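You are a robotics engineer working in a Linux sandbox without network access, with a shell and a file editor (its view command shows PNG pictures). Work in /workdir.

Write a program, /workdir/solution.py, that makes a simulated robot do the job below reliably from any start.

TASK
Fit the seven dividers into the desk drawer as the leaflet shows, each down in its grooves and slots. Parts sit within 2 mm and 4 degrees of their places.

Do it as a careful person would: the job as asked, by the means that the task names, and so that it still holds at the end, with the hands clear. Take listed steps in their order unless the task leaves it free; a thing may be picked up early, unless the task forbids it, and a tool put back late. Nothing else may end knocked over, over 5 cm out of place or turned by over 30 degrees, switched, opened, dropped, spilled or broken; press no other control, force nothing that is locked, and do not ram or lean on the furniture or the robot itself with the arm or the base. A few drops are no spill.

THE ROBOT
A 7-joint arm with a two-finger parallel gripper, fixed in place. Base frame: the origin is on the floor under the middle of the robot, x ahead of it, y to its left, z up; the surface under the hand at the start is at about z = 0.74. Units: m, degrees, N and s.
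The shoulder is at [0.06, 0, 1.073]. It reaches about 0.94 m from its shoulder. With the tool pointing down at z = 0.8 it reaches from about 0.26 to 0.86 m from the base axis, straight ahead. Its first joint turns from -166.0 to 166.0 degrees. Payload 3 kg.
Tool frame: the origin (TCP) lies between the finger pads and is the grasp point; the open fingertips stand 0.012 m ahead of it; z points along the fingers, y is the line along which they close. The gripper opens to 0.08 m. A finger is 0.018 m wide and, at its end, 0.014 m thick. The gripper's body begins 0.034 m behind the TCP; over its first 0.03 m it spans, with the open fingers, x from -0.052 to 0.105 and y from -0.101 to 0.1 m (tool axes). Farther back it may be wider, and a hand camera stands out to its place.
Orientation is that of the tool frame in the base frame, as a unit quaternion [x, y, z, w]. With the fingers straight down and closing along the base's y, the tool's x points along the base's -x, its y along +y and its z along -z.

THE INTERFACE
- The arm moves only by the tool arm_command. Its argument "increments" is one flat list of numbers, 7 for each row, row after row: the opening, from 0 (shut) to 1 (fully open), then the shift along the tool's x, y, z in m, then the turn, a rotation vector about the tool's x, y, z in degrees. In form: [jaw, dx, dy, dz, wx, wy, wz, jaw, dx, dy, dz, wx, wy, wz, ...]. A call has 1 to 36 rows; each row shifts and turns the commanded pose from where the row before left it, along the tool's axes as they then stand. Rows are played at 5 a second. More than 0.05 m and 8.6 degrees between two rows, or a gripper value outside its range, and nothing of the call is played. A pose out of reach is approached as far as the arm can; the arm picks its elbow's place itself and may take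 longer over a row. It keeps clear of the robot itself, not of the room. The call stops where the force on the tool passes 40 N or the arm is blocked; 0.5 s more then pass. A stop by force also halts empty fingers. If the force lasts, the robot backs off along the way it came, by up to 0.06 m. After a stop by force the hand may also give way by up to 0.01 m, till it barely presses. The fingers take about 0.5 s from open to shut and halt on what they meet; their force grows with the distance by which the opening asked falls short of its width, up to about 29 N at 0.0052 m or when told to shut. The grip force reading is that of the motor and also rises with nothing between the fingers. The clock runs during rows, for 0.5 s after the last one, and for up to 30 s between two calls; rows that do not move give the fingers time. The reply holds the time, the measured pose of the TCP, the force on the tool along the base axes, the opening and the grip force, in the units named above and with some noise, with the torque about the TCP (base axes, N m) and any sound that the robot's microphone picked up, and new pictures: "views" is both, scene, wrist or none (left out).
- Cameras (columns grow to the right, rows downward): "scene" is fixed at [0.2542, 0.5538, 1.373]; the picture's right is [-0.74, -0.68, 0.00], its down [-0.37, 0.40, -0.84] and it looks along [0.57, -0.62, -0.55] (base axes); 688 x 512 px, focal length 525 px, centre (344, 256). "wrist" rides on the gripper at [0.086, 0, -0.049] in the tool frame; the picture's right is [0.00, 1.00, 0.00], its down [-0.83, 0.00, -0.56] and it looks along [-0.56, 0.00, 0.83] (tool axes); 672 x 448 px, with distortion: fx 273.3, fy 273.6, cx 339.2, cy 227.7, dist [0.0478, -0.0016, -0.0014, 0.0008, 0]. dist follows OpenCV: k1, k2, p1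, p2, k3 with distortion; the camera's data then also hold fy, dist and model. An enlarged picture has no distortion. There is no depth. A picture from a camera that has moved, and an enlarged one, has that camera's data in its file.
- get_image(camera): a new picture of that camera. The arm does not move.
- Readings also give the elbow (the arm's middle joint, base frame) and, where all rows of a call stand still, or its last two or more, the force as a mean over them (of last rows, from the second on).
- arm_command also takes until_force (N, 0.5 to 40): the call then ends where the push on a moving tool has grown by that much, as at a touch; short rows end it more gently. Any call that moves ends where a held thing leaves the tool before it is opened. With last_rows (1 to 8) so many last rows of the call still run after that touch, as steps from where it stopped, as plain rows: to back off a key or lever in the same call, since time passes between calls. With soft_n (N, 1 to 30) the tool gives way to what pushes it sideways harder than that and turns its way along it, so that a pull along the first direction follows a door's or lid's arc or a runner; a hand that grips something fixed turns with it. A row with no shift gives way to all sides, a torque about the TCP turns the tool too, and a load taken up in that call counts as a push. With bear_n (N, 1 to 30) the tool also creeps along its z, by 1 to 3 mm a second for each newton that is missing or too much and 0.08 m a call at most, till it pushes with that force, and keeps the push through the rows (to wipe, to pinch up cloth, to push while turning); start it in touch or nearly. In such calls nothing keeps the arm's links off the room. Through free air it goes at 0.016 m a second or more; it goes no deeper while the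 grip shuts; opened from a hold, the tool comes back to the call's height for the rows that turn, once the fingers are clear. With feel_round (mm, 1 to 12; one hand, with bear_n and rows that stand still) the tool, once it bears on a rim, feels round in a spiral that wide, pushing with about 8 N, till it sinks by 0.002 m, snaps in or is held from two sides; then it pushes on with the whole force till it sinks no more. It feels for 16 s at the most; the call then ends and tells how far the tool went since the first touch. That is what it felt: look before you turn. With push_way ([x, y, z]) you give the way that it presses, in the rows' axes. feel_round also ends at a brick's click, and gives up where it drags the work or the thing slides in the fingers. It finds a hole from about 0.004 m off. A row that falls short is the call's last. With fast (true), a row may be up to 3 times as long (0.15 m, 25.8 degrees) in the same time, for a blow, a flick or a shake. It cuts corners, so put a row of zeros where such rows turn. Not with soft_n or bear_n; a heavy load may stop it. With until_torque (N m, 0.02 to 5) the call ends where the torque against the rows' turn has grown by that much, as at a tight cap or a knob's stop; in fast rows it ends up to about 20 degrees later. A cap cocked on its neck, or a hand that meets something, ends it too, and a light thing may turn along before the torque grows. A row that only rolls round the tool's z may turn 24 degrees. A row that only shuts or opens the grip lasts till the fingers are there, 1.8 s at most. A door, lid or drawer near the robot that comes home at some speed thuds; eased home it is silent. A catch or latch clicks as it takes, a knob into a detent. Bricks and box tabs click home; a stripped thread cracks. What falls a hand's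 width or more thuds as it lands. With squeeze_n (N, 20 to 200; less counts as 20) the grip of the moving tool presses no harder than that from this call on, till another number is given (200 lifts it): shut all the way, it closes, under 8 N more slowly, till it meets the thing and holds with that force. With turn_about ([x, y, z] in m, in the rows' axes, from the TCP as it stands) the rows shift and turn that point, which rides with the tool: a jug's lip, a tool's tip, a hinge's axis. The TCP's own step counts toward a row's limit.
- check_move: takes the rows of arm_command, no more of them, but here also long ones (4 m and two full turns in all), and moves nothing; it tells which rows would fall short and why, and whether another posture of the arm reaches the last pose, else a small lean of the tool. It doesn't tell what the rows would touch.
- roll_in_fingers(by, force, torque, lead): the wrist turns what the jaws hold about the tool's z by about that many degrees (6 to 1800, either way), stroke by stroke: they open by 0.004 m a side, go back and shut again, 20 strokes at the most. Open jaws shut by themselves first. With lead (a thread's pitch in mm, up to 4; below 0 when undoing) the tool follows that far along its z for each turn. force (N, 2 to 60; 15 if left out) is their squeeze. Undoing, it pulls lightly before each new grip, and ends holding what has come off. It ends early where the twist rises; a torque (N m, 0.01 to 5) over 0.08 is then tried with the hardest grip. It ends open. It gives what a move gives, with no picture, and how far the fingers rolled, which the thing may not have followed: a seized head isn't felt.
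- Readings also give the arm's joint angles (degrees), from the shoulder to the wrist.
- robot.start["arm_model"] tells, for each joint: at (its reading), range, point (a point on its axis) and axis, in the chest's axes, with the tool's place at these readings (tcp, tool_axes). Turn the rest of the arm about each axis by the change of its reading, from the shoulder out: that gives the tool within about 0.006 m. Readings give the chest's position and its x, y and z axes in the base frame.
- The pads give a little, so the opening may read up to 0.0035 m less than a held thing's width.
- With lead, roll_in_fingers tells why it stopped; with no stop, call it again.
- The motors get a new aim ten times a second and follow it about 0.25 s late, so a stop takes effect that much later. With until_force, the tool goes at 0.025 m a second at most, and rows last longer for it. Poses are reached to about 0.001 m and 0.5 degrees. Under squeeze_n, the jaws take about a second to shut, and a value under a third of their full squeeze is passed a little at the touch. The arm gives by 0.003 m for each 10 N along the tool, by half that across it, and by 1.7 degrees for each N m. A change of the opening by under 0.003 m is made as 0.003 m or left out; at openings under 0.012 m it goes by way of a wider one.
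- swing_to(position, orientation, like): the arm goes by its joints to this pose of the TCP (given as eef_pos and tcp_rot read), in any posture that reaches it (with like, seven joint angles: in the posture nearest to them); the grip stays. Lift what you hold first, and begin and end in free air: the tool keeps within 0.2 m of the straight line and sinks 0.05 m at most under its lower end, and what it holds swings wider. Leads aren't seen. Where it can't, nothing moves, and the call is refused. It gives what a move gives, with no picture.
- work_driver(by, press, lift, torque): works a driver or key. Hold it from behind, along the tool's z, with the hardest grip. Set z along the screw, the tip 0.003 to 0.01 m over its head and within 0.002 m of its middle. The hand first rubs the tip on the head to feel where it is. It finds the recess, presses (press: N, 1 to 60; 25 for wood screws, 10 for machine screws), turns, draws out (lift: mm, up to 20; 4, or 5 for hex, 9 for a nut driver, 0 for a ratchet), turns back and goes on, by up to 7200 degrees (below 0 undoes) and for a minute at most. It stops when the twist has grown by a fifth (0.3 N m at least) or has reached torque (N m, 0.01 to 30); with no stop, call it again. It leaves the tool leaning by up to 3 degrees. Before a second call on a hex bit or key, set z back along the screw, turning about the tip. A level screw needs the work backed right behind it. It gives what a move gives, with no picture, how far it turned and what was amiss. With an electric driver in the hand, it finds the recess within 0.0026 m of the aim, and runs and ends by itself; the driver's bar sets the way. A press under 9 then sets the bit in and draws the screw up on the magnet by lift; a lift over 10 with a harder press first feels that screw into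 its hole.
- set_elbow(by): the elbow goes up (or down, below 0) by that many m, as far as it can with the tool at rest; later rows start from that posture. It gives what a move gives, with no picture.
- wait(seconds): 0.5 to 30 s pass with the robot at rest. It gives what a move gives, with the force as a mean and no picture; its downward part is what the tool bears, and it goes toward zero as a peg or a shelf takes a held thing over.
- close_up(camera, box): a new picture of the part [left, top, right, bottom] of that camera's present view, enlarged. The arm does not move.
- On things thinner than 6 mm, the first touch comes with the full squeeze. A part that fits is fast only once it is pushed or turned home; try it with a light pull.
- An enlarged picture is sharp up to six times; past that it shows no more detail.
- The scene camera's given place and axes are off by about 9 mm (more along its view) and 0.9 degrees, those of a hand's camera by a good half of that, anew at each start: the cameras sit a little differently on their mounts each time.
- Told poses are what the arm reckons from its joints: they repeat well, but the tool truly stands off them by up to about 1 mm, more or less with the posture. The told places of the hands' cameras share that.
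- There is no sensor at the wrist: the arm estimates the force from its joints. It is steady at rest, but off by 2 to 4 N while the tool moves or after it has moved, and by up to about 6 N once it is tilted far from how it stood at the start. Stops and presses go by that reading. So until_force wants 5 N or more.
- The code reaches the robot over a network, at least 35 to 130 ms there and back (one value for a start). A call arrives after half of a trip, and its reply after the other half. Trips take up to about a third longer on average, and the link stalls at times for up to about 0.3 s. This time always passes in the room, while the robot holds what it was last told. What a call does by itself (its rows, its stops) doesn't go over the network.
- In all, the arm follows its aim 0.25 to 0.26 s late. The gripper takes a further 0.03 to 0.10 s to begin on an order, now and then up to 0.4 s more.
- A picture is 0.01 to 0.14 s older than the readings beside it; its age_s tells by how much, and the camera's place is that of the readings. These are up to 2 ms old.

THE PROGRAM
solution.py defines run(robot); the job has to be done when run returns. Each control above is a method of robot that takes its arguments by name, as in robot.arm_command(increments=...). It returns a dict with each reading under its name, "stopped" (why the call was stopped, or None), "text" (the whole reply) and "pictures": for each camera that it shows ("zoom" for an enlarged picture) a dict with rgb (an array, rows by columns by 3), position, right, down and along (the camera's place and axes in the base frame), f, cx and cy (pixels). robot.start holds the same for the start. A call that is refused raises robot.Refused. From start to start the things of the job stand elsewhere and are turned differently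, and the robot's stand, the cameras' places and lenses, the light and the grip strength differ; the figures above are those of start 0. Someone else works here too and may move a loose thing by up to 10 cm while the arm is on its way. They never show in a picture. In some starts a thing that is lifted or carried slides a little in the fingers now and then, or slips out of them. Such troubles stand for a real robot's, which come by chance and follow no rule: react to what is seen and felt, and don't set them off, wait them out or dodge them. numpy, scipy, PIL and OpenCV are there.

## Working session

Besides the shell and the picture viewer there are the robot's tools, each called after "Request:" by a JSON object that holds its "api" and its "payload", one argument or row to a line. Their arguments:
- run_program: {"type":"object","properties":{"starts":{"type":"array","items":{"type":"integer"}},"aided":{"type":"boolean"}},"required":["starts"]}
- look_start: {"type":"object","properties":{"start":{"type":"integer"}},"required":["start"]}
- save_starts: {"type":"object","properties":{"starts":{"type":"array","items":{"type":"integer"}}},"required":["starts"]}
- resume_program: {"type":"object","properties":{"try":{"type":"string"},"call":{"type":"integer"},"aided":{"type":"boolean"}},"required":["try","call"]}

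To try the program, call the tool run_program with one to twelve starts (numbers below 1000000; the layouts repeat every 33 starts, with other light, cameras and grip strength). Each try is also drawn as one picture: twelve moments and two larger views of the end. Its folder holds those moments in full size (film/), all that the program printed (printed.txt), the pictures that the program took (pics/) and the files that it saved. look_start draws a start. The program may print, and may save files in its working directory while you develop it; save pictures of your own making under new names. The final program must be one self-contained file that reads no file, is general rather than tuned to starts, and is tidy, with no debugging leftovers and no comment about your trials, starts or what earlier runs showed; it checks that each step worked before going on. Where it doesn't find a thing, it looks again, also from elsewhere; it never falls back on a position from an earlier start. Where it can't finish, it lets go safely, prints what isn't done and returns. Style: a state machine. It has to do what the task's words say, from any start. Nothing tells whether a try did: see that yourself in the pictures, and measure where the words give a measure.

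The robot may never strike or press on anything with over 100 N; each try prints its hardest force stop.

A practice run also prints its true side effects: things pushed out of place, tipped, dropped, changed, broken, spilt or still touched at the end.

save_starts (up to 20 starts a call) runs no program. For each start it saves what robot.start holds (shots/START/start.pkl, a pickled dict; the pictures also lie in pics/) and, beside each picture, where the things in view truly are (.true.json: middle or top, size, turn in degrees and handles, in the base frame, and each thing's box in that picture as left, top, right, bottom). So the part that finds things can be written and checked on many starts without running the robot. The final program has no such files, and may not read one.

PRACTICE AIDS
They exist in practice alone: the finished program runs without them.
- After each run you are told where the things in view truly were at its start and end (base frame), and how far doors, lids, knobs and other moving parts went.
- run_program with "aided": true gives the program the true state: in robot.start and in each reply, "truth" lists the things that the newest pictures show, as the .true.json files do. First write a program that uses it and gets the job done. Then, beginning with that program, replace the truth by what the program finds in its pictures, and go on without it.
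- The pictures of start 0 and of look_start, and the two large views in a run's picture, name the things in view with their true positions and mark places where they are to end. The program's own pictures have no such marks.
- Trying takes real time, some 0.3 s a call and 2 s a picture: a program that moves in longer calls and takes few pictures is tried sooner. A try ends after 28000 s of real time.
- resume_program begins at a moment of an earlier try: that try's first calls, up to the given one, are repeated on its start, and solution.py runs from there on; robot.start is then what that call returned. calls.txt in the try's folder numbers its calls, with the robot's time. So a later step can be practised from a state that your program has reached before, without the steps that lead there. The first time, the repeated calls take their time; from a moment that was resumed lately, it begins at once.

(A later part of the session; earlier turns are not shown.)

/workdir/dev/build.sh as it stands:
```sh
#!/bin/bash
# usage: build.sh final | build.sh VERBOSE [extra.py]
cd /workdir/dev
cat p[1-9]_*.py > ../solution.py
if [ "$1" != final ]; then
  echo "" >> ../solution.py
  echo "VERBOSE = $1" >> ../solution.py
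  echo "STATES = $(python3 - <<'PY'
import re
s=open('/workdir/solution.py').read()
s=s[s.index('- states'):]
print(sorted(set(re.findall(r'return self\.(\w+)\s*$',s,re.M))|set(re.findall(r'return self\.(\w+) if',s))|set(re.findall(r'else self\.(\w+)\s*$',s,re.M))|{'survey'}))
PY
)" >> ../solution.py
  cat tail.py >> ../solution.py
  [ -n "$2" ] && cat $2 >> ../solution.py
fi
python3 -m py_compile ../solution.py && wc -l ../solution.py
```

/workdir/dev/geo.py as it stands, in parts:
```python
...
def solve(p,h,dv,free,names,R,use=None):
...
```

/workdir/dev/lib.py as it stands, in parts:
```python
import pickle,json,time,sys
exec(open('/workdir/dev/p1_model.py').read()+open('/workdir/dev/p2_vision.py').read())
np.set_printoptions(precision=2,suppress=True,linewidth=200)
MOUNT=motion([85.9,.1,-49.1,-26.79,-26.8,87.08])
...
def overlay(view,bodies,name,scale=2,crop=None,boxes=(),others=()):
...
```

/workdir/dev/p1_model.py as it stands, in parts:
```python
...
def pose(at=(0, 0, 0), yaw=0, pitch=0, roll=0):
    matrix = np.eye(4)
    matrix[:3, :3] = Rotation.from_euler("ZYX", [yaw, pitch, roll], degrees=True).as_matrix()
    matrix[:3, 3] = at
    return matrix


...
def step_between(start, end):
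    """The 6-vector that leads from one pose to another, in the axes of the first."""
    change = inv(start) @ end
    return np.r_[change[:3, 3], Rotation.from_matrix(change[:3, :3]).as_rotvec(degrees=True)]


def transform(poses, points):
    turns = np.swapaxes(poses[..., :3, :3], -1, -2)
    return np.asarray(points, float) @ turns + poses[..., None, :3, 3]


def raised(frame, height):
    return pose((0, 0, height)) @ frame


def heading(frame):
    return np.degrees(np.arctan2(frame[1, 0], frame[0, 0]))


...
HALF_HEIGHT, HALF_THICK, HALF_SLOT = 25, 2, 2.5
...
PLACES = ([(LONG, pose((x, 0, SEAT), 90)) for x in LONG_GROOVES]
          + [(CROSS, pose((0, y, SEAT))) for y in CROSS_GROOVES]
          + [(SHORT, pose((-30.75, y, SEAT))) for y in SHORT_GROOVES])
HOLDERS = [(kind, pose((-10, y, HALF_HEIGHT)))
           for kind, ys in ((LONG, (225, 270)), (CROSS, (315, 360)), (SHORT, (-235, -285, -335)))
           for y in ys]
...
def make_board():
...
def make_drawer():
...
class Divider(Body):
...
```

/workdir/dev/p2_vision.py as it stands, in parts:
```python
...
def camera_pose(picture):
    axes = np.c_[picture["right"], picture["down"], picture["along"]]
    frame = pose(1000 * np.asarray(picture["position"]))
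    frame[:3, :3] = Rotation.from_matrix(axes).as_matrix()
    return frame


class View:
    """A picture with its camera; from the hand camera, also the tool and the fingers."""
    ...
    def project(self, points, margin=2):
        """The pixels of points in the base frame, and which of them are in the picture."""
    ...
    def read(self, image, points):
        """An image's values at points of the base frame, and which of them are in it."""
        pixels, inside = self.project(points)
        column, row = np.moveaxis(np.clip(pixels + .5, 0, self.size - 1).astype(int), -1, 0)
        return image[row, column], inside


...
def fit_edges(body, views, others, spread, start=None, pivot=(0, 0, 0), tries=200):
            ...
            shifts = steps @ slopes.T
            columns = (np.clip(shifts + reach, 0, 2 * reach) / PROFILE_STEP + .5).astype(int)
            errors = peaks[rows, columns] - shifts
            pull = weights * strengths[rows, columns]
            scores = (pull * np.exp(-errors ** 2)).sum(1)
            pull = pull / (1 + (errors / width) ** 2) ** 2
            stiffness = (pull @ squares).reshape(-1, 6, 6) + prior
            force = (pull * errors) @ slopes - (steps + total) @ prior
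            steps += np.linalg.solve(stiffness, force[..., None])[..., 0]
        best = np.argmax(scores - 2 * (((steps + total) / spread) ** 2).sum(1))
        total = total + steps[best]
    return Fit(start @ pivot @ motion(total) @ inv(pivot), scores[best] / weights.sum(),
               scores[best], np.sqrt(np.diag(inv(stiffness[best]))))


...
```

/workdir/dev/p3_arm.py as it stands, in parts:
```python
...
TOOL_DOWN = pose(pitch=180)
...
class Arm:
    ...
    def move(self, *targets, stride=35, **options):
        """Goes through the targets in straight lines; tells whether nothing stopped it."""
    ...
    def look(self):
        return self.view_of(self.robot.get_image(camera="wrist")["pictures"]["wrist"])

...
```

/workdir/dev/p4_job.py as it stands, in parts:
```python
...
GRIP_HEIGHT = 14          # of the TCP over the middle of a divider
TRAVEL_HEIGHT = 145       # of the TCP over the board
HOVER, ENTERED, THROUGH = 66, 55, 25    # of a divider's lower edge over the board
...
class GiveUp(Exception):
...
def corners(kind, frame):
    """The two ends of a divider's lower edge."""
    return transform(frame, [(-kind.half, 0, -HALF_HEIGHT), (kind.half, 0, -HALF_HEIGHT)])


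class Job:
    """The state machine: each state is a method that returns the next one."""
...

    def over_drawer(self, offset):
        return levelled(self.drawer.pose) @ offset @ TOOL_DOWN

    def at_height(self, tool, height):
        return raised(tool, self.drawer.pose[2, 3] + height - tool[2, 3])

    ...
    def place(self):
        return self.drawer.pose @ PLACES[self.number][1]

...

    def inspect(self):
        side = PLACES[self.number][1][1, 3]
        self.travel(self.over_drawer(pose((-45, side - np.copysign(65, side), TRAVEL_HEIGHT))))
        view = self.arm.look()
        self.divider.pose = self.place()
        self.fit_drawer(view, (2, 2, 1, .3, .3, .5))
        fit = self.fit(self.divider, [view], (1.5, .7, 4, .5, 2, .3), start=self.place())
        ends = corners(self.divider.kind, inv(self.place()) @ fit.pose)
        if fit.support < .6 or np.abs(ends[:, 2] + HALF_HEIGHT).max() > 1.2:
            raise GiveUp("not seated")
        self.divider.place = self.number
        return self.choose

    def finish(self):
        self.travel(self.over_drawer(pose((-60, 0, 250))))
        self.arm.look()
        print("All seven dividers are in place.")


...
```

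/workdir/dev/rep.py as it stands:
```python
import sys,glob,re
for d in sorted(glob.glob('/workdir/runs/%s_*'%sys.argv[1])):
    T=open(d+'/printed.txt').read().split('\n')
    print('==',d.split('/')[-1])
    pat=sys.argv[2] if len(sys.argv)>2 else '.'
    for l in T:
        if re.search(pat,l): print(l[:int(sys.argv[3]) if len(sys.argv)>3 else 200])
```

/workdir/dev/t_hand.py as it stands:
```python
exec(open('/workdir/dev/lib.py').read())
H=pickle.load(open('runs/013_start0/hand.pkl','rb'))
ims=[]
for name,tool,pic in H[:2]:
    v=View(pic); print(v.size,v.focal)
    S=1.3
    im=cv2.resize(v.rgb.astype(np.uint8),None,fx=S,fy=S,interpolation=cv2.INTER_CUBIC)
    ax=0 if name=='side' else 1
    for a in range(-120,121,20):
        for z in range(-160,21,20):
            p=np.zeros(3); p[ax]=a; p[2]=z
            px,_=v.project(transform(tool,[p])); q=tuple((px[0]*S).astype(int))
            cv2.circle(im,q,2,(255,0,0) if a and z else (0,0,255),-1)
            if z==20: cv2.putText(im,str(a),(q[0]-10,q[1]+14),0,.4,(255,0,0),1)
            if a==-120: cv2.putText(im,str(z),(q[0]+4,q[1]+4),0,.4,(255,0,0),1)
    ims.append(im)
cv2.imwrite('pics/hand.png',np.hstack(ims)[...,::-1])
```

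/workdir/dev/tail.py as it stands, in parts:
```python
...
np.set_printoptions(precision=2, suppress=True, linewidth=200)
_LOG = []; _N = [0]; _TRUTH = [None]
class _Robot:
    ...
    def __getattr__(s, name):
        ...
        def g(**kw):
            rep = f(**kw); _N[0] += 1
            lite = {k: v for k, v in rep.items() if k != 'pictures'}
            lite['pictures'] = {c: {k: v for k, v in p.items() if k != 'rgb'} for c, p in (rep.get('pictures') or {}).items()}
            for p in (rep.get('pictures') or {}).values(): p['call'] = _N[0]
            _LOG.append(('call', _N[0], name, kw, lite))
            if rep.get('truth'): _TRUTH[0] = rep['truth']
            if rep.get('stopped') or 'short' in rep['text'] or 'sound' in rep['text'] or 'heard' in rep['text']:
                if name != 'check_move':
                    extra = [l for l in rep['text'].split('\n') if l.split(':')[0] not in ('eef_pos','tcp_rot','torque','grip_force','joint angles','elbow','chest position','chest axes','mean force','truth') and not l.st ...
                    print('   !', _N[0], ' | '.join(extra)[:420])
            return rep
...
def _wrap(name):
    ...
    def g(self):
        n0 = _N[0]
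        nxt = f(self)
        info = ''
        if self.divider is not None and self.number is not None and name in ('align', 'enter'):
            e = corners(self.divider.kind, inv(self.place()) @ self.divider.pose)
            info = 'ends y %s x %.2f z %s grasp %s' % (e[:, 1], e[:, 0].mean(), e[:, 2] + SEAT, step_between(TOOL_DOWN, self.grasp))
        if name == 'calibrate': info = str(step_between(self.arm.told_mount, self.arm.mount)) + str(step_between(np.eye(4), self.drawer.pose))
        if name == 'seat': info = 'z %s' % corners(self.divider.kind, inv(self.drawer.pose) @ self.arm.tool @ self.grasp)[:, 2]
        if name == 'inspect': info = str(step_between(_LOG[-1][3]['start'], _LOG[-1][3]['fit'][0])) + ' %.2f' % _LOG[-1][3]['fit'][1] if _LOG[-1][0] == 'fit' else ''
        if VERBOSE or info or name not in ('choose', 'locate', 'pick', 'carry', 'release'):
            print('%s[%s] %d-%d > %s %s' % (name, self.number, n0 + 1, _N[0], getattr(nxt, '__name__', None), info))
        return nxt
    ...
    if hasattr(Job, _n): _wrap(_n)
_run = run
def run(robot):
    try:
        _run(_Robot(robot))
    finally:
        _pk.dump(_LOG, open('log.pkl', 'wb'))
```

View /workdir/pics/hand.png

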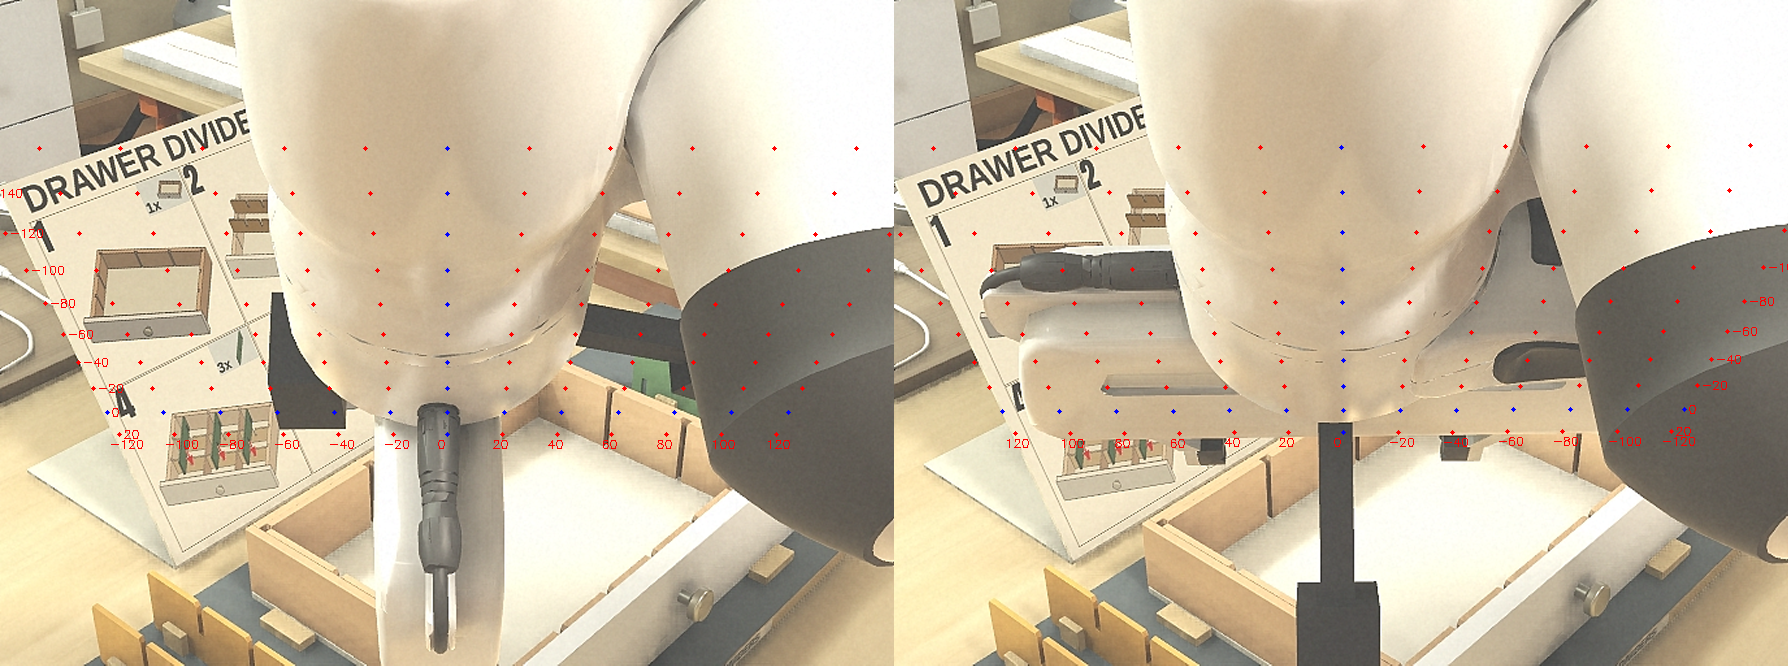

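```bash
cd /workdir; cat > dev/x_hand.py <<'EOF'
def _run(robot):
    job=Job(robot); a=job.arm
    cam=job.views[0].camera
    d=cam[:3,2].copy(); 
    at=cam[:3,3]+d*560+np.array([0,0,-20])
    b=np.degrees(np.arctan2(d[1],d[0])); el=np.degrees(np.arcsin(-d[2]))+2
    out=[]
    for name,T in [('side',pose(at,b,el)@pose(yaw=90)@TOOL_DOWN),('front',pose(at,b,el)@pose(yaw=0)@TOOL_DOWN),('back',pose(at,b,el)@pose(yaw=180)@TOOL_DOWN)]:
        if name=='back': a.move(pose(at,b,el)@pose(yaw=90)@TOOL_DOWN)
        print(a.move(T))
        v=a.look()
        px,_=job.views[0].project(transform(v.tool,[(0,0,-70)])); u,w=px[0]
        r=robot.close_up(camera='scene',box=[int(u-140),int(w-105),int(u+140),int(w+105)])
        out.append((name,v.tool,r['pictures']['zoom']))
    _pk.dump(out,open('hand.pkl','wb'))
    a.move(pose((400,0,1100))@pose(yaw=60)@TOOL_DOWN,pose((400,0,1100))@TOOL_DOWN)
    for x in (575,525,470):
      for y in (-60,):
       for beta in (45,30,20):
        for roll in (90,-90):
            T=pose((x,y,845),0,beta-90)@pose(yaw=roll)@TOOL_DOWN
            r=robot.check_move(increments=np.r_[1,step_between(a.aim,T)*[.001,.001,.001,1,1,1]].tolist()); print(x,y,beta,roll,r['text'][:300])
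    print({k:v for k,v in r.items() if k!='truth'})
    print(robot.start['arm_model'])
EOF
dev/build.sh 0 x_hand.py
```

```text
850 ../solution.py
```

Request:
{"api": "run_program", "payload": {
  "starts": [0]
}}

```text
start 0: the program ran to its end; ended at 21 s after 29 calls; force stops 0; side effects: none; picture: runs/014_start0/film.png
truly, at the start (base frame, m): long divider middle [0.715, 0.165, 0.78], turned 0.0 degrees; long divider middle [0.715, 0.21, 0.78], turned 0.0 degrees; cross divider middle [0.715, 0.255, 0.78], turned 0.0 degrees; cross divider middle [0.715, 0.3, 0.78], turned 0.0 degrees; short divider middle [0.715, -0.295, 0.78], turned 0.0 degrees; short divider middle [0.715, -0.345, 0.78], turned 0.0 degrees; short divider middle [0.715, -0.395, 0.78], turned 0.0 degrees; grooved desk drawer middle [0.708, -0.06, 0.792], turned -90.0 degrees; divider kit board middle [0.715, -0.06, 0.756], turned -90.0 degrees
truly, at the end (base frame, m): long divider middle [0.715, 0.165, 0.78], turned 0.0 degrees; long divider middle [0.715, 0.21, 0.78], turned 0.0 degrees; cross divider middle [0.715, 0.255, 0.78], turned 0.0 degrees; cross divider middle [0.715, 0.3, 0.78], turned 0.0 degrees; short divider middle [0.715, -0.295, 0.78], turned 0.0 degrees; short divider middle [0.715, -0.345, 0.78], turned 0.0 degrees; short divider middle [0.715, -0.395, 0.78], turned 0.0 degrees; grooved desk drawer middle [0.708, -0.06, 0.792], turned -90.0 degrees
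 reaches the last pose from here; it does with the tool turned by [0.0, 15.0, 0.0] degrees about the base axes)
525 -60 45 90 every row is in reach
525 -60 45 -90 every row is in reach
525 -60 30 90 would fall short: row 1 (row 1: joint 5, 7 at its end (1 is at the shoulder); short by 0.016 m and 5.0 degrees; no clear posture reaches the last pose from here; it does with the tool turned by [0.0, -15.0, 0.0] degrees about the base axes)
525 -60 30 -90 would fall short: row 1 (row 1: joint 5 at its end (1 is at the shoulder); short by 0.011 m and 4.0 degrees; no clear posture reaches the last pose from here; it does with the tool turned by [0.0, 15.0, 0.0] degrees about the base axes)
525 -60 20 90 would fall short: row 1 (row 1: joint 5 at its end (1 is at the shoulder); short by 0.052 m and 20.0 degrees; another posture of the arm reaches the last pose)
525 -60 20 -90 every row is in reach
470 -60 45 90 every row is in reach
470 -60 45 -90 every row is in reach
470 -60 30 90 would fall short: row 1 (row 1: joint 5 at its end (1 is at the shoulder); short by 0.027 m and 10.0 degrees; no clear posture reaches the last pose from here; it does with the tool turned by [0.0, -15.0, 0.0] degrees about the base axes)
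470 -60 30 -90 would fall short: row 1 (row 1: joint 5 at its end (1 is at the shoulder); short by 0.009 m and 3.0 degrees; no clear posture reaches the last pose from here; it does with the tool turned by [0.0, 15.0, 0.0] degrees about the base axes)
470 -60 20 90 would fall short: row 1 (row 1: joint 5 at its end (1 is at the shoulder); short by 0.054 m and 22.0 degrees; another posture of the arm reaches the last pose)
470 -60 20 -90 every row is in reach
{'stopped': None, 'text': 'every row is in reach', 'every row is in reach': '', 'pictures': {}}
{'at': [18.6, -27.81, 0.0, 153.37, 0.01, 54.43, 18.59], 'range': [[-164.0, 164.0], [-99.0, 99.0], [-164.0, 164.0], [6.0, 174.0], [-164.0, 164.0], [-33.0, 179.0], [-209.0, 119.0]], 'point': [[0.06, 0.0, 0.0], [0.06, 0.0, 0.0], [-0.0797, -0.047, 0.2795], [-0.0106, -0.0238, 0.318], [0.331, 0.0912, 0.1618], [0.331, 0.0912, 0.1618], [0.4144, 0.1193, 0.0548]], 'axis': [[0.0, 0.0, 1.0], [-0.319, 0.9478, 0.0], [-0.4422, -0.1488, 0.8845], [-0.3189, 0.9478, 0.0], [0.771, 0.2595, -0.5815], [-0.3188, 0.9478, 0.0002], [0.0001, 0.0002, -1.0]], 'slides': [False, False, False, False, False, False, False], 'tcp': [0.4144, 0.1193, -0.0452], 'tool_axes': [[-1.0, 0.0, -0.0001], [0.0, 1.0, 0.0002], [0.0001, 0.0002, -1.0]]}
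```

```bash
cd /workdir; cut -c1-200 runs/014_start0/printed.txt | head -12; sed -i "s#013_start0#014_start0#; s/S=1.3/S=1.25/" dev/t_hand.py; python3 dev/t_hand.py
```

```text
True
True
True
575 -60 45 90 every row is in reach
575 -60 45 -90 every row is in reach
575 -60 30 90 every row is in reach
575 -60 30 -90 every row is in reach
575 -60 20 90 would fall short: row 1 (row 1: joint 5 at its end (1 is at the shoulder); short by 0.053 m and 18.0 degrees; no clear posture reaches the last pose from here; it does with the tool turn
575 -60 20 -90 would fall short: row 1 (row 1: joint 5 at its end (1 is at the shoulder); short by 0.02 m and 7.0 degrees; no clear posture reaches the last pose from here; it does with the tool turne
525 -60 45 90 every row is in reach
525 -60 45 -90 every row is in reach
525 -60 30 90 would fall short: row 1 (row 1: joint 5, 7 at its end (1 is at the shoulder); short by 0.016 m and 5.0 degrees; no clear posture reaches the last pose from here; it does with the tool tu
[688 512] [1279.4 1279.4]
[688 512] [1279.4 1279.4]
```

View /workdir/pics/hand.png

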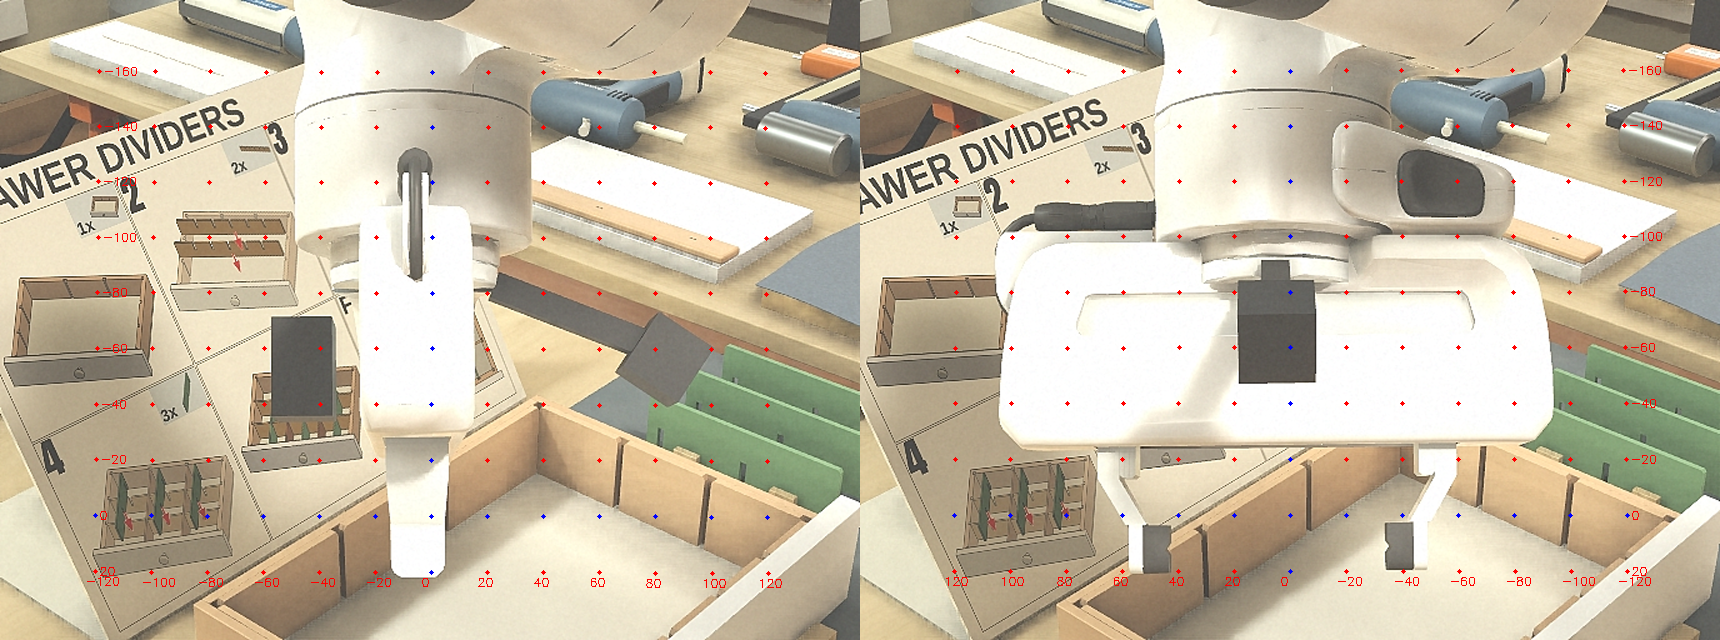

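```bash
cd /workdir; cat >> dev/lib.py <<'EOF'
import glob
class Run:
    def __init__(s,name):
        s.dir=glob.glob(f'/workdir/runs/{name}')[0]; s.log=pickle.load(open(s.dir+'/log.pkl','rb'))
        s.calls={e[1]:e for e in s.log if e[0]=='call'}
        files=sorted(f for f in glob.glob(s.dir+'/pics/*.png') if not f.split('/')[-1].startswith('000'))
        withpic=[(n,c) for n,e in s.calls.items() for c in e[4]['pictures']]
        s.files=dict(zip([n for n,c in withpic],files)); s.cams=dict(withpic)
        s.fits=[e for e in s.log if e[0]=='fit']
        s.board,s.drawer=make_board(),make_drawer(); s.divs=[Divider(*h) for h in HOLDERS]; s.bodies=[s.board,s.drawer,*s.divs]
        st=[e for e in s.log if e[0]=='mount']
        s.told,s.mount=st[-1][1:] if st else (MOUNT,None)
    def rgb(s,n): return cv2.imread(s.files[n])[...,::-1]
    def width(s,n):
        while 'width' not in s.calls[n][4]: n-=1
        return s.calls[n][4]['width']*1000
    def view(s,n,camera=None):
        p=dict(s.calls[n][4]['pictures'][s.cams[n]]); p['rgb']=s.rgb(n)
        v=View(p,camera_pose(p)@inv(s.told),s.width(n),s.mount)
        if camera is not None: v.camera=camera
        return v
    def restore(s,e):
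        for b,p in zip(s.bodies,e[3]['poses']): b.pose=p
        body=s.drawer if e[2]=='drawer' else s.divs[int(e[2][3:])]
        return body,[s.view(n,c) for n,c in zip(e[3]['calls'],e[3]['cameras'])],[b for b in s.bodies if b is not body]
    def show(s,e,name,**k):
        body,views,others=s.restore(e); body.pose=e[3]['fit'][0]
        return overlay(views[0],[body],name,others=others,**k)
EOF
python3 - <<'EOF'
exec(open('/workdir/dev/lib.py').read())
R=Run('011_start6')
for e in R.fits[-2:]: print(e[1],e[2],step_between(e[3]['start'],e[3]['fit'][0]),e[3]['fit'][1:])
R.show(R.fits[-1],'/workdir/pics/o.png')
EOF
```

```text
82 drawer [ 0.28 -0.01  0.33  0.1   0.05  0.04] (np.float64(0.7288261681956175), np.float64(1986.4743667185685), array([0.03, 0.06, 0.02, 0.03, 0.02, 0.01]))
82 div2 [6.17 0.01 0.75 0.11 0.44 0.17] (np.float64(0.7822530807000285), np.float64(455.6331963059763), array([0.43, 0.49, 1.29, 0.2 , 0.49, 0.2 ]))
```

View /workdir/pics/o.png

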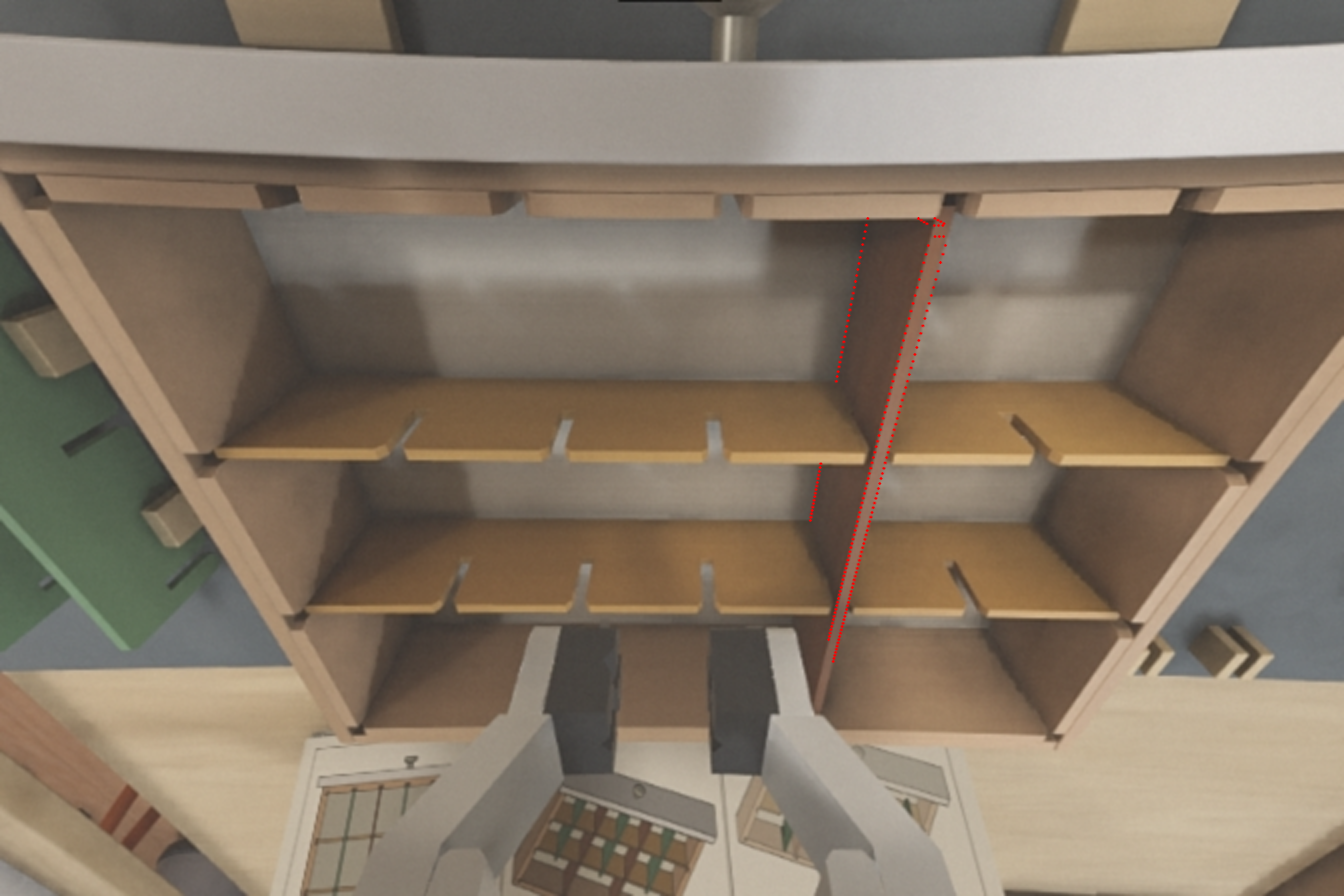

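```bash
cd /workdir; python3 - <<'EOF'
s=open('dev/p2_vision.py').read()
s=s.replace('''            steps += np.linalg.solve(stiffness, force[..., None])[..., 0]
''','''            steps += np.linalg.solve(stiffness, force[..., None])[..., 0]
            steps = np.clip(steps + total, -3 * spread, 3 * spread) - total
''')
open('dev/p2_vision.py','w').write(s)
s=open('dev/p4_job.py').read()
s=s.replace("TRAVEL_HEIGHT = 145 ","TRAVEL_HEIGHT = 140 ")
old=s[s.index('    def inspect(self):'):s.index('    def finish(self):')]
new='''    def inspect(self):
        self.divider.pose = self.place()
        side = PLACES[self.number][1][1, 3]
        self.arm.move(self.at_height(self.arm.aim, TRAVEL_HEIGHT))
        views = [self.look_at_kit()]
        self.arm.move(self.over_drawer(pose((-45, side - np.copysign(100, side), TRAVEL_HEIGHT))))
        views.append(self.look_at_kit())
        fit = self.fit(self.divider, views, (.5, .4, 4, .4, 2, .15), start=self.place())
        ends = corners(self.divider.kind, inv(self.place()) @ fit.pose)
        if fit.support < .6 or np.abs(ends[:, 2] + HALF_HEIGHT).max() > 1.5:
            raise GiveUp("not seated")
        self.divider.place = self.number
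        return self.choose

'''
s=s.replace(old,new)
s=s.replace('''    def over_drawer(self''','''    def look_at_kit(self):
        """A view whose camera is set right by the drawer, where enough of that shows."""
        view = self.arm.look()
        fit = self.fit(self.drawer, [view], (2, 2, 1, .3, .3, .5))
        if fit.support > .5 and fit.slack[:3].max() < .15:
            view.camera = self.drawer.pose @ inv(fit.pose) @ view.camera
        return view

    def viewpoint(self, target, yaw, pitch, distance):
        """The tool's pose that shows a point of the base frame from that distance."""
        tool = pose(target, heading(self.drawer.pose) + yaw, pitch) @ TOOL_DOWN
        camera = tool @ self.arm.mount @ pose(roll=10)
        return pose(target - camera[:3, 3] - distance * camera[:3, 2]) @ tool

    def over_drawer(self''')
open('dev/p4_job.py','w').write(s)
s=open('dev/tail.py').read()
s=s.replace("        if name == 'calibrate': info","        if name == 'calibrate': _LOG.append(('mount', self.arm.told_mount, self.arm.mount))\n        if name == 'calibrate': info")
s=s.replace('''_run = run
def run(robot):
    try:''','''_run = run
import builtins as _b
_F = open('trace.txt', 'w')
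def print(*a): _b.print(*a, file=_F, flush=True)
def run(robot):
    try:''')
s=s.replace("        _pk.dump(_LOG, open('log.pkl', 'wb'))","        _pk.dump(_LOG, open('log.pkl', 'wb'))\n        _b.print(open('trace.txt').read().strip().split('\\n')[-1][:150])")
s=s.replace('''            rep = f(**kw); _N[0] += 1
''','''            if name == 'arm_command' and _DROP[0] is not None and len(kw['increments']) > 7 * 8:
                rows = np.reshape(kw['increments'], (-1, 7)); k = int(_DROP[0] * (len(rows) - 1)); _DROP[0] = None
                rows = np.vstack([rows[:k + 2], np.zeros((3, 7))]); rows[k:k + 3, 0] = .1
                rep = f(increments=rows.ravel().tolist()); rep['stopped'] = 'induced'; rep['text'] += '\\ninduced drop at row %d' % k
            else:
                rep = f(**kw)
            _N[0] += 1
''').replace("_TRUTH = [None]","_TRUTH = [None]; _DROP = [None]")
open('dev/tail.py','w').write(s)
EOF
sed -i "s#d+'/printed.txt'#d+'/trace.txt'#" dev/rep.py
cat > dev/x_drop.py <<'EOF'
def _run(robot):
    seed=int(robot.start['pictures']['wrist']['rgb'].sum())
    rng=np.random.default_rng(seed)
    job=Job(robot); a=job.arm; state=job.survey
    first=int(rng.choice([0,1,1,2,3,4,5]))
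    while not(state.__name__=='carry' and job.number==first): state=state()
    todo=[first]+[k for k in (int(rng.choice([2,3])),int(rng.choice([4,5,6]))) if PLACES[k][0] is not PLACES[first][0] and k>first]
    if first>=4: todo=[first,6]
    for n,k in enumerate(todo):
        if n:
            job.number=k; job.divider=job.dividers[k]; state=job.locate
            try:
                while state.__name__!='carry': state=state()
            except GiveUp: continue
        _DROP[0]=rng.uniform(.1,1)
        try: state()
        except GiveUp: pass
        at=job.arm.tool@job.grasp
        job.divider.pose=raised(at,-2000)
        p=transform(inv(job.drawer.pose),[at[:3,3]])[0]; p=np.array([np.clip(p[0],-150,20),p[1],30])
        a.opening=80; a.move(job.at_height(a.aim,200)); calls=[]; cams=[]
        for yaw,pitch in ((70,0),(10,22),(-55,0)):
            a.move(job.viewpoint(transform(job.drawer.pose,[p])[0],yaw,pitch,260)); v=job.look_at_kit(); calls.append(v.call); cams.append(v.camera)
        _LOG.append(('fallen',k,at,calls,cams,[b.pose for b in job.bodies],_TRUTH[0]))
        a.move(job.over_drawer(pose((-40,p[1],200))))
    print('done',todo)
EOF
dev/build.sh 0 x_drop.py
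```

```text
879 ../solution.py
```

Request:
{"api": "run_program", "payload": {
  "starts": [4,6,11,12,13,14,15,16,17,18],
  "aided": true
}}

```text
start 4: the program ran to its end; ended at 189 s after 120 calls; force stops 0; side effects: none; picture: runs/015_start4/film.png
truly, at the start (base frame, m): long divider middle [0.715, 0.165, 0.78], turned 0.0 degrees; long divider middle [0.715, 0.21, 0.78], turned 0.0 degrees; cross divider middle [0.715, 0.255, 0.78], turned 0.0 degrees; cross divider middle [0.715, 0.3, 0.78], turned 0.0 degrees; short divider middle [0.715, -0.295, 0.78], turned 0.0 degrees; short divider middle [0.715, -0.345, 0.78], turned 0.0 degrees; short divider middle [0.715, -0.395, 0.78], turned 0.0 degrees
truly, at the end (base frame, m): long divider middle [0.76, -0.06, 0.786], turned 90.0 degrees; long divider middle [0.69, -0.06, 0.786], turned 90.0 degrees; cross divider middle [0.725, -0.01, 0.786], turned 0.0 degrees; cross divider middle [0.715, 0.3, 0.78], turned 0.0 degrees; short divider middle [0.715, -0.295, 0.78], turned 0.0 degrees; short divider middle [0.703, -0.137, 0.836], turned 0.0 degrees; short divider middle [0.715, -0.395, 0.78], turned 0.0 degrees; grooved desk drawer middle [0.708, -0.06, 0.792], turned -90.0 degrees; divider kit board middle [0.715, -0.06, 0.756], turned -90.0 degrees; divider leaflet middle [1.035, -0.063, 0.873], turned -85.0 degrees; trolley kit board middle [0.72, -0.04, 0.56], turned -90.0 degrees
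truly, parts that move: island right top drawer slides from 0 (shut) to 351 (open) mm: 0 at the start, 0 to 0 on the way, 0 at the end; first panel cam turns from 0 (shut) to 170 (open) degrees: -0 at the start, -0 to -0 on the way, -0 at the end; second panel cam turns from 0 (shut) to 170 (open) degrees: -0 at the start, -0 to -0 on the way, -0 at the end
done [3, 5]

start 6: the program crashed; ended at 34 s after 20 calls; force stops 0; side effects: none; picture: runs/015_start6/film.png
truly, at the start (base frame, m): long divider middle [0.665, 0.215, 0.78], turned 0.0 degrees; long divider middle [0.665, 0.26, 0.78], turned 0.0 degrees; cross divider middle [0.665, 0.305, 0.78], turned 0.0 degrees; cross divider middle [0.665, 0.35, 0.78], turned 0.0 degrees; short divider middle [0.665, -0.245, 0.78], turned 0.0 degrees; short divider middle [0.665, -0.295, 0.78], turned 0.0 degrees; short divider middle [0.665, -0.345, 0.78], turned 0.0 degrees; grooved desk drawer middle [0.658, -0.01, 0.792], turned -90.0 degrees; divider kit board middle [0.665, -0.01, 0.756], turned -90.0 degrees
truly, at the end (base frame, m): long divider middle [0.711, -0.006, 0.814], turned 90.0 degrees; long divider middle [0.665, 0.26, 0.78], turned 0.0 degrees; cross divider middle [0.665, 0.305, 0.78], turned 0.0 degrees; cross divider middle [0.665, 0.35, 0.78], turned 0.0 degrees; grooved desk drawer middle [0.658, -0.01, 0.792], turned -90.0 degrees; divider kit board middle [0.665, -0.01, 0.756], turned -90.0 degrees; divider leaflet middle [0.98, -0.049, 0.873], turned -81.0 degrees
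   ! 20 t: 33.8 | contact_force: [1.4, 0.7, -0.3] | width: 0.0 | stopped in row 19: the held thing left the tool; the commanded pose is now the measur
Traceback (most recent call last):
  File "solution.py", line 850, in run
    _run(_Robot(robot))
    ~~~~^^^^^^^^^^^^^^^
  File "solution.py", line 859, in _run
    while not(state.__name__=='carry' and job.number==first): state=state()
                                                                    ~~~~~^^
  File "solution.py", line 828, in g
    nxt = f(self)
  File "solution.py", line 693, in carry
    raise GiveUp("dropped")
<run_path>.GiveUp: dropped

start 11: the program ran to its end; ended at 144 s after 84 calls; force stops 0; side effects: none; picture: runs/015_start11/film.png
truly, at the start (base frame, m): long divider middle [0.354, 0.658, 0.78], turned 45.0 degrees; long divider middle [0.322, 0.689, 0.78], turned 45.0 degrees; cross divider middle [0.29, 0.721, 0.78], turned 45.0 degrees; cross divider middle [0.258, 0.753, 0.78], turned 45.0 degrees; short divider middle [0.679, 0.332, 0.78], turned 45.0 degrees; short divider middle [0.714, 0.297, 0.78], turned 45.0 degrees; short divider middle [0.75, 0.261, 0.78], turned 45.0 degrees; grooved desk drawer middle [0.507, 0.493, 0.792], turned -45.0 degrees
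truly, at the end (base frame, m): long divider middle [0.545, 0.53, 0.786], turned 135.0 degrees; long divider middle [0.476, 0.538, 0.799], turned 112.0 degrees; cross divider middle [0.442, 0.578, 0.822], turned 43.0 degrees; cross divider middle [0.258, 0.753, 0.78], turned 45.0 degrees; short divider middle [0.679, 0.332, 0.78], turned 45.0 degrees; short divider middle [0.593, 0.42, 0.817], turned 45.0 degrees; short divider middle [0.75, 0.261, 0.78], turned 45.0 degrees; grooved desk drawer middle [0.507, 0.493, 0.792], turned -45.0 degrees; divider kit board middle [0.513, 0.498, 0.756], turned -45.0 degrees; divider leaflet middle [0.706, 0.771, 0.873], turned -37.0 degrees
truly, parts that move: island right top drawer slides from 0 (shut) to 351 (open) mm: 0 at the start, 0 to 0 on the way, 0 at the end
done [1, 2, 5]

start 12: the program ran to its end; ended at 229 s after 144 calls; force stops 0; side effects: none; picture: runs/015_start12/film.png
truly, at the start (base frame, m): long divider middle [0.318, 0.693, 0.78], turned 45.0 degrees; long divider middle [0.287, 0.725, 0.78], turned 45.0 degrees; cross divider middle [0.255, 0.757, 0.78], turned 45.0 degrees; cross divider middle [0.223, 0.788, 0.78], turned 45.0 degrees; short divider middle [0.644, 0.368, 0.78], turned 45.0 degrees; short divider middle [0.679, 0.332, 0.78], turned 45.0 degrees; short divider middle [0.714, 0.297, 0.78], turned 45.0 degrees
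truly, at the end (base frame, m): long divider middle [0.509, 0.566, 0.786], turned 135.0 degrees; long divider middle [0.459, 0.517, 0.786], turned 135.0 degrees; cross divider middle [0.449, 0.577, 0.786], turned 45.0 degrees; cross divider middle [0.519, 0.506, 0.786], turned 45.0 degrees; short divider middle [0.442, 0.545, 0.832], turned 43.0 degrees; short divider middle [0.679, 0.332, 0.78], turned 45.0 degrees; short divider middle [0.537, 0.466, 0.813], turned 44.0 degrees; grooved desk drawer middle [0.472, 0.529, 0.792], turned -45.0 degrees; divider kit board middle [0.477, 0.534, 0.756], turned -45.0 degrees; divider leaflet middle [0.671, 0.765, 0.873], turned -42.0 degrees
truly, parts that move: island right top drawer slides from 0 (shut) to 351 (open) mm: 0 at the start, 0 to 0 on the way, 0 at the end
done [4, 6]

start 13: the program ran to its end; ended at 178 s after 116 calls; force stops 0; side effects: none; picture: runs/015_start13/film.png
truly, at the start (base frame, m): long divider middle [0.424, 0.658, 0.78], turned 45.0 degrees; long divider middle [0.392, 0.689, 0.78], turned 45.0 degrees; cross divider middle [0.361, 0.721, 0.78], turned 45.0 degrees; cross divider middle [0.329, 0.753, 0.78], turned 45.0 degrees; short divider middle [0.75, 0.332, 0.78], turned 45.0 degrees; short divider middle [0.785, 0.297, 0.78], turned 45.0 degrees; short divider middle [0.82, 0.262, 0.78], turned 45.0 degrees
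truly, at the end (base frame, m): long divider middle [0.616, 0.53, 0.786], turned 135.0 degrees; long divider middle [0.566, 0.481, 0.786], turned 135.0 degrees; cross divider middle [0.556, 0.541, 0.786], turned 45.0 degrees; cross divider middle [0.392, 0.692, 0.78], turned 45.0 degrees; short divider middle [0.75, 0.332, 0.78], turned 45.0 degrees; short divider middle [0.785, 0.297, 0.78], turned 45.0 degrees; short divider middle [0.826, 0.267, 0.78], turned 45.0 degrees; seat cover middle [0.976, 0.101, 0.798], its own corners [[0.967, -0.074, 0.799], [1.146, 0.099, 0.799], [0.987, 0.268, 0.799], [0.808, 0.095, 0.799]], 100% lying open; stool seat board middle [0.976, 0.099, 0.789], turned 45.0 degrees; grooved desk drawer middle [0.578, 0.493, 0.792], turned -45.0 degrees; divider kit board middle [0.583, 0.499, 0.756], turned -45.0 degrees; oak moulding middle [1.138, 0.375, 0.8], turned 45.0 degrees; trimmed panel middle [1.181, 0.332, 0.788], turned 45.0 degrees
truly, parts that move: first panel cam turns from 0 (shut) to 170 (open) degrees: -0 at the start, -0 to -0 on the way, -0 at the end
done [3, 6]

start 14: the program ran to its end; ended at 139 s after 84 calls; force stops 0; side effects: none; picture: runs/015_start14/film.png
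truly, at the start (base frame, m): long divider middle [0.665, 0.315, 0.78], turned 0.0 degrees; long divider middle [0.665, 0.36, 0.78], turned 0.0 degrees; cross divider middle [0.665, 0.405, 0.78], turned 0.0 degrees; cross divider middle [0.665, 0.45, 0.78], turned 0.0 degrees; short divider middle [0.665, -0.145, 0.78], turned 0.0 degrees; short divider middle [0.665, -0.195, 0.78], turned 0.0 degrees; short divider middle [0.665, -0.245, 0.78], turned 0.0 degrees; grooved desk drawer middle [0.658, 0.09, 0.792], turned -90.0 degrees; divider kit board middle [0.665, 0.09, 0.756], turned -90.0 degrees
truly, at the end (base frame, m): long divider middle [0.71, 0.089, 0.786], turned 90.0 degrees; long divider middle [0.66, 0.267, 0.811], turned 29.0 degrees; cross divider middle [0.665, 0.405, 0.78], turned 0.0 degrees; cross divider middle [0.668, 0.35, 0.762], turned 15.0 degrees; short divider middle [0.674, 0.133, 0.797], turned 2.0 degrees; short divider middle [0.665, -0.195, 0.78], turned 0.0 degrees; short divider middle [0.665, -0.245, 0.78], turned 0.0 degrees; grooved desk drawer middle [0.658, 0.09, 0.792], turned -90.0 degrees; divider kit board middle [0.665, 0.09, 0.756], turned -90.0 degrees; divider leaflet middle [0.965, 0.04, 0.873], turned -89.0 degrees; trolley kit board middle [0.67, 0.11, 0.56], turned -90.0 degrees; lower batten middle [0.64, 0.372, 0.578], turned 0.0 degrees
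truly, parts that move: island right top drawer slides from 0 (shut) to 351 (open) mm: 0 at the start, 0 to 0 on the way, 0 at the end
done [1, 3, 4]

start 15: the program crashed; ended at 112 s after 68 calls; force stops 0; side effects: none; picture: runs/015_start15/film.png
truly, at the start (base frame, m): long divider middle [0.389, 0.693, 0.78], turned 45.0 degrees; long divider middle [0.357, 0.725, 0.78], turned 45.0 degrees; cross divider middle [0.325, 0.757, 0.78], turned 45.0 degrees; cross divider middle [0.293, 0.788, 0.78], turned 45.0 degrees; short divider middle [0.714, 0.368, 0.78], turned 45.0 degrees; short divider middle [0.75, 0.332, 0.78], turned 45.0 degrees; short divider middle [0.785, 0.297, 0.78], turned 45.0 degrees
truly, at the end (base frame, m): long divider middle [0.58, 0.566, 0.786], turned 135.0 degrees; long divider middle [0.531, 0.516, 0.786], turned 135.0 degrees; cross divider middle [0.323, 0.754, 0.78], turned 45.0 degrees; cross divider middle [0.293, 0.788, 0.78], turned 45.0 degrees; short divider middle [0.714, 0.368, 0.78], turned 45.0 degrees; short divider middle [0.749, 0.332, 0.78], turned 45.0 degrees; short divider middle [0.785, 0.297, 0.78], turned 45.0 degrees; grooved desk drawer middle [0.543, 0.529, 0.792], turned -45.0 degrees; divider kit board middle [0.548, 0.534, 0.756], turned -45.0 degrees; divider leaflet middle [0.727, 0.766, 0.873], turned -50.0 degrees
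   ! 68 t: 111.5 | contact_force: [1.0, -0.8, 0.9] | width: 0.0 | stopped in row 6: the held thing left the tool; the commanded pose is now the measur
Traceback (most recent call last):
  File "solution.py", line 850, in run
    _run(_Robot(robot))
    ~~~~^^^^^^^^^^^^^^^
  File "solution.py", line 859, in _run
    while not(state.__name__=='carry' and job.number==first): state=state()
                                                                    ~~~~~^^
  File "solution.py", line 828, in g
    nxt = f(self)
  File "solution.py", line 693, in carry
    raise GiveUp("dropped")
<run_path>.GiveUp: dropped

start 16: the program ran to its end; ended at 103 s after 60 calls; force stops 0; side effects: none; picture: runs/015_start16/film.png
truly, at the start (base frame, m): long divider middle [0.665, 0.315, 0.78], turned 0.0 degrees; long divider middle [0.665, 0.36, 0.78], turned 0.0 degrees; cross divider middle [0.665, 0.405, 0.78], turned 0.0 degrees; cross divider middle [0.665, 0.45, 0.78], turned 0.0 degrees; short divider middle [0.665, -0.145, 0.78], turned 0.0 degrees; short divider middle [0.665, -0.195, 0.78], turned 0.0 degrees; short divider middle [0.665, -0.245, 0.78], turned 0.0 degrees; grooved desk drawer middle [0.658, 0.09, 0.792], turned -90.0 degrees; divider kit board middle [0.665, 0.09, 0.756], turned -90.0 degrees
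truly, at the end (base frame, m): long divider middle [0.688, 0.272, 0.807], turned 25.0 degrees; long divider middle [0.665, 0.36, 0.78], turned 0.0 degrees; cross divider middle [0.676, 0.161, 0.819], turned 1.0 degrees; cross divider middle [0.665, 0.45, 0.78], turned 0.0 degrees; short divider middle [0.665, -0.145, 0.78], turned 0.0 degrees; short divider middle [0.656, 0.059, 0.786], turned 1.0 degrees; short divider middle [0.665, -0.245, 0.78], turned 0.0 degrees; grooved desk drawer middle [0.657, 0.09, 0.792], turned -90.0 degrees; divider kit board middle [0.665, 0.09, 0.756], turned -90.0 degrees; divider leaflet middle [0.994, 0.041, 0.873], turned -88.0 degrees
truly, parts that move: island right top drawer slides from 0 (shut) to 351 (open) mm: 0 at the start, 0 to 0 on the way, 0 at the end
done [0, 2, 5]

start 17: the program ran to its end; ended at 103 s after 60 calls; force stops 0; side effects: none; picture: runs/015_start17/film.png
truly, at the start (base frame, m): long divider middle [0.354, 0.658, 0.78], turned 45.0 degrees; long divider middle [0.322, 0.689, 0.78], turned 45.0 degrees; cross divider middle [0.29, 0.721, 0.78], turned 45.0 degrees; cross divider middle [0.258, 0.753, 0.78], turned 45.0 degrees; short divider middle [0.679, 0.332, 0.78], turned 45.0 degrees; short divider middle [0.714, 0.297, 0.78], turned 45.0 degrees; short divider middle [0.75, 0.261, 0.78], turned 45.0 degrees; grooved desk drawer middle [0.507, 0.493, 0.792], turned -45.0 degrees; divider kit board middle [0.513, 0.498, 0.756], turned -45.0 degrees
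truly, at the end (base frame, m): long divider middle [0.54, 0.533, 0.814], turned 130.0 degrees; long divider middle [0.322, 0.689, 0.78], turned 45.0 degrees; cross divider middle [0.29, 0.72, 0.78], turned 45.0 degrees; cross divider middle [0.258, 0.753, 0.78], turned 45.0 degrees; short divider middle [0.677, 0.33, 0.78], turned 45.0 degrees; short divider middle [0.714, 0.297, 0.78], turned 45.0 degrees; short divider middle [0.75, 0.261, 0.78], turned 45.0 degrees; grooved desk drawer middle [0.507, 0.493, 0.792], turned -45.0 degrees; divider kit board middle [0.513, 0.498, 0.756], turned -45.0 degrees; divider leaflet middle [0.698, 0.76, 0.873], turned -45.0 degrees; seat cover middle [0.905, 0.101, 0.798], its own corners [[0.897, -0.074, 0.799], [1.076, 0.098, 0.799], [0.916, 0.267, 0.799], [0.737, 0.095, 0.799]], 100% lying open
truly, parts that move: first panel cam turns from 0 (shut) to 170 (open) degrees: -0 at the start, -0 to -0 on the way, -0 at the end
done [0, 2, 4]

start 18: the program ran to its end; ended at 255 s after 174 calls; force stops 0; side effects: none; picture: runs/015_start18/film.png
truly, at the start (base frame, m): long divider middle [0.283, 0.728, 0.78], turned 45.0 degrees; long divider middle [0.251, 0.76, 0.78], turned 45.0 degrees; cross divider middle [0.219, 0.792, 0.78], turned 45.0 degrees; cross divider middle [0.187, 0.824, 0.78], turned 45.0 degrees; short divider middle [0.608, 0.403, 0.78], turned 45.0 degrees; short divider middle [0.643, 0.368, 0.78], turned 45.0 degrees; short divider middle [0.679, 0.332, 0.78], turned 45.0 degrees; grooved desk drawer middle [0.437, 0.564, 0.792], turned -45.0 degrees; divider kit board middle [0.442, 0.569, 0.756], turned -45.0 degrees
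truly, at the end (base frame, m): long divider middle [0.474, 0.601, 0.786], turned 135.0 degrees; long divider middle [0.424, 0.552, 0.786], turned 135.0 degrees; cross divider middle [0.413, 0.612, 0.786], turned 45.0 degrees; cross divider middle [0.484, 0.541, 0.786], turned 45.0 degrees; short divider middle [0.356, 0.625, 0.786], turned 45.0 degrees; short divider middle [0.536, 0.463, 0.836], turned 45.0 degrees; short divider middle [0.559, 0.43, 0.78], turned 46.0 degrees; grooved desk drawer middle [0.437, 0.564, 0.792], turned -45.0 degrees; divider kit board middle [0.442, 0.569, 0.756], turned -45.0 degrees; divider leaflet middle [0.689, 0.741, 0.873], turned -49.0 degrees; trolley kit board middle [0.431, 0.587, 0.56], turned -45.0 degrees; seat cover middle [0.835, 0.172, 0.798], its own corners [[0.826, -0.003, 0.799], [1.005, 0.169, 0.799], [0.845, 0.338, 0.799], [0.667, 0.166, 0.799]], 100% lying open; stool seat board middle [0.834, 0.17, 0.789], turned 45.0 degrees
truly, parts that move: island right top drawer slides from 0 (shut) to 351 (open) mm: 0 at the start, 0 to 0 on the way, 0 at the end
done [5, 6]
```

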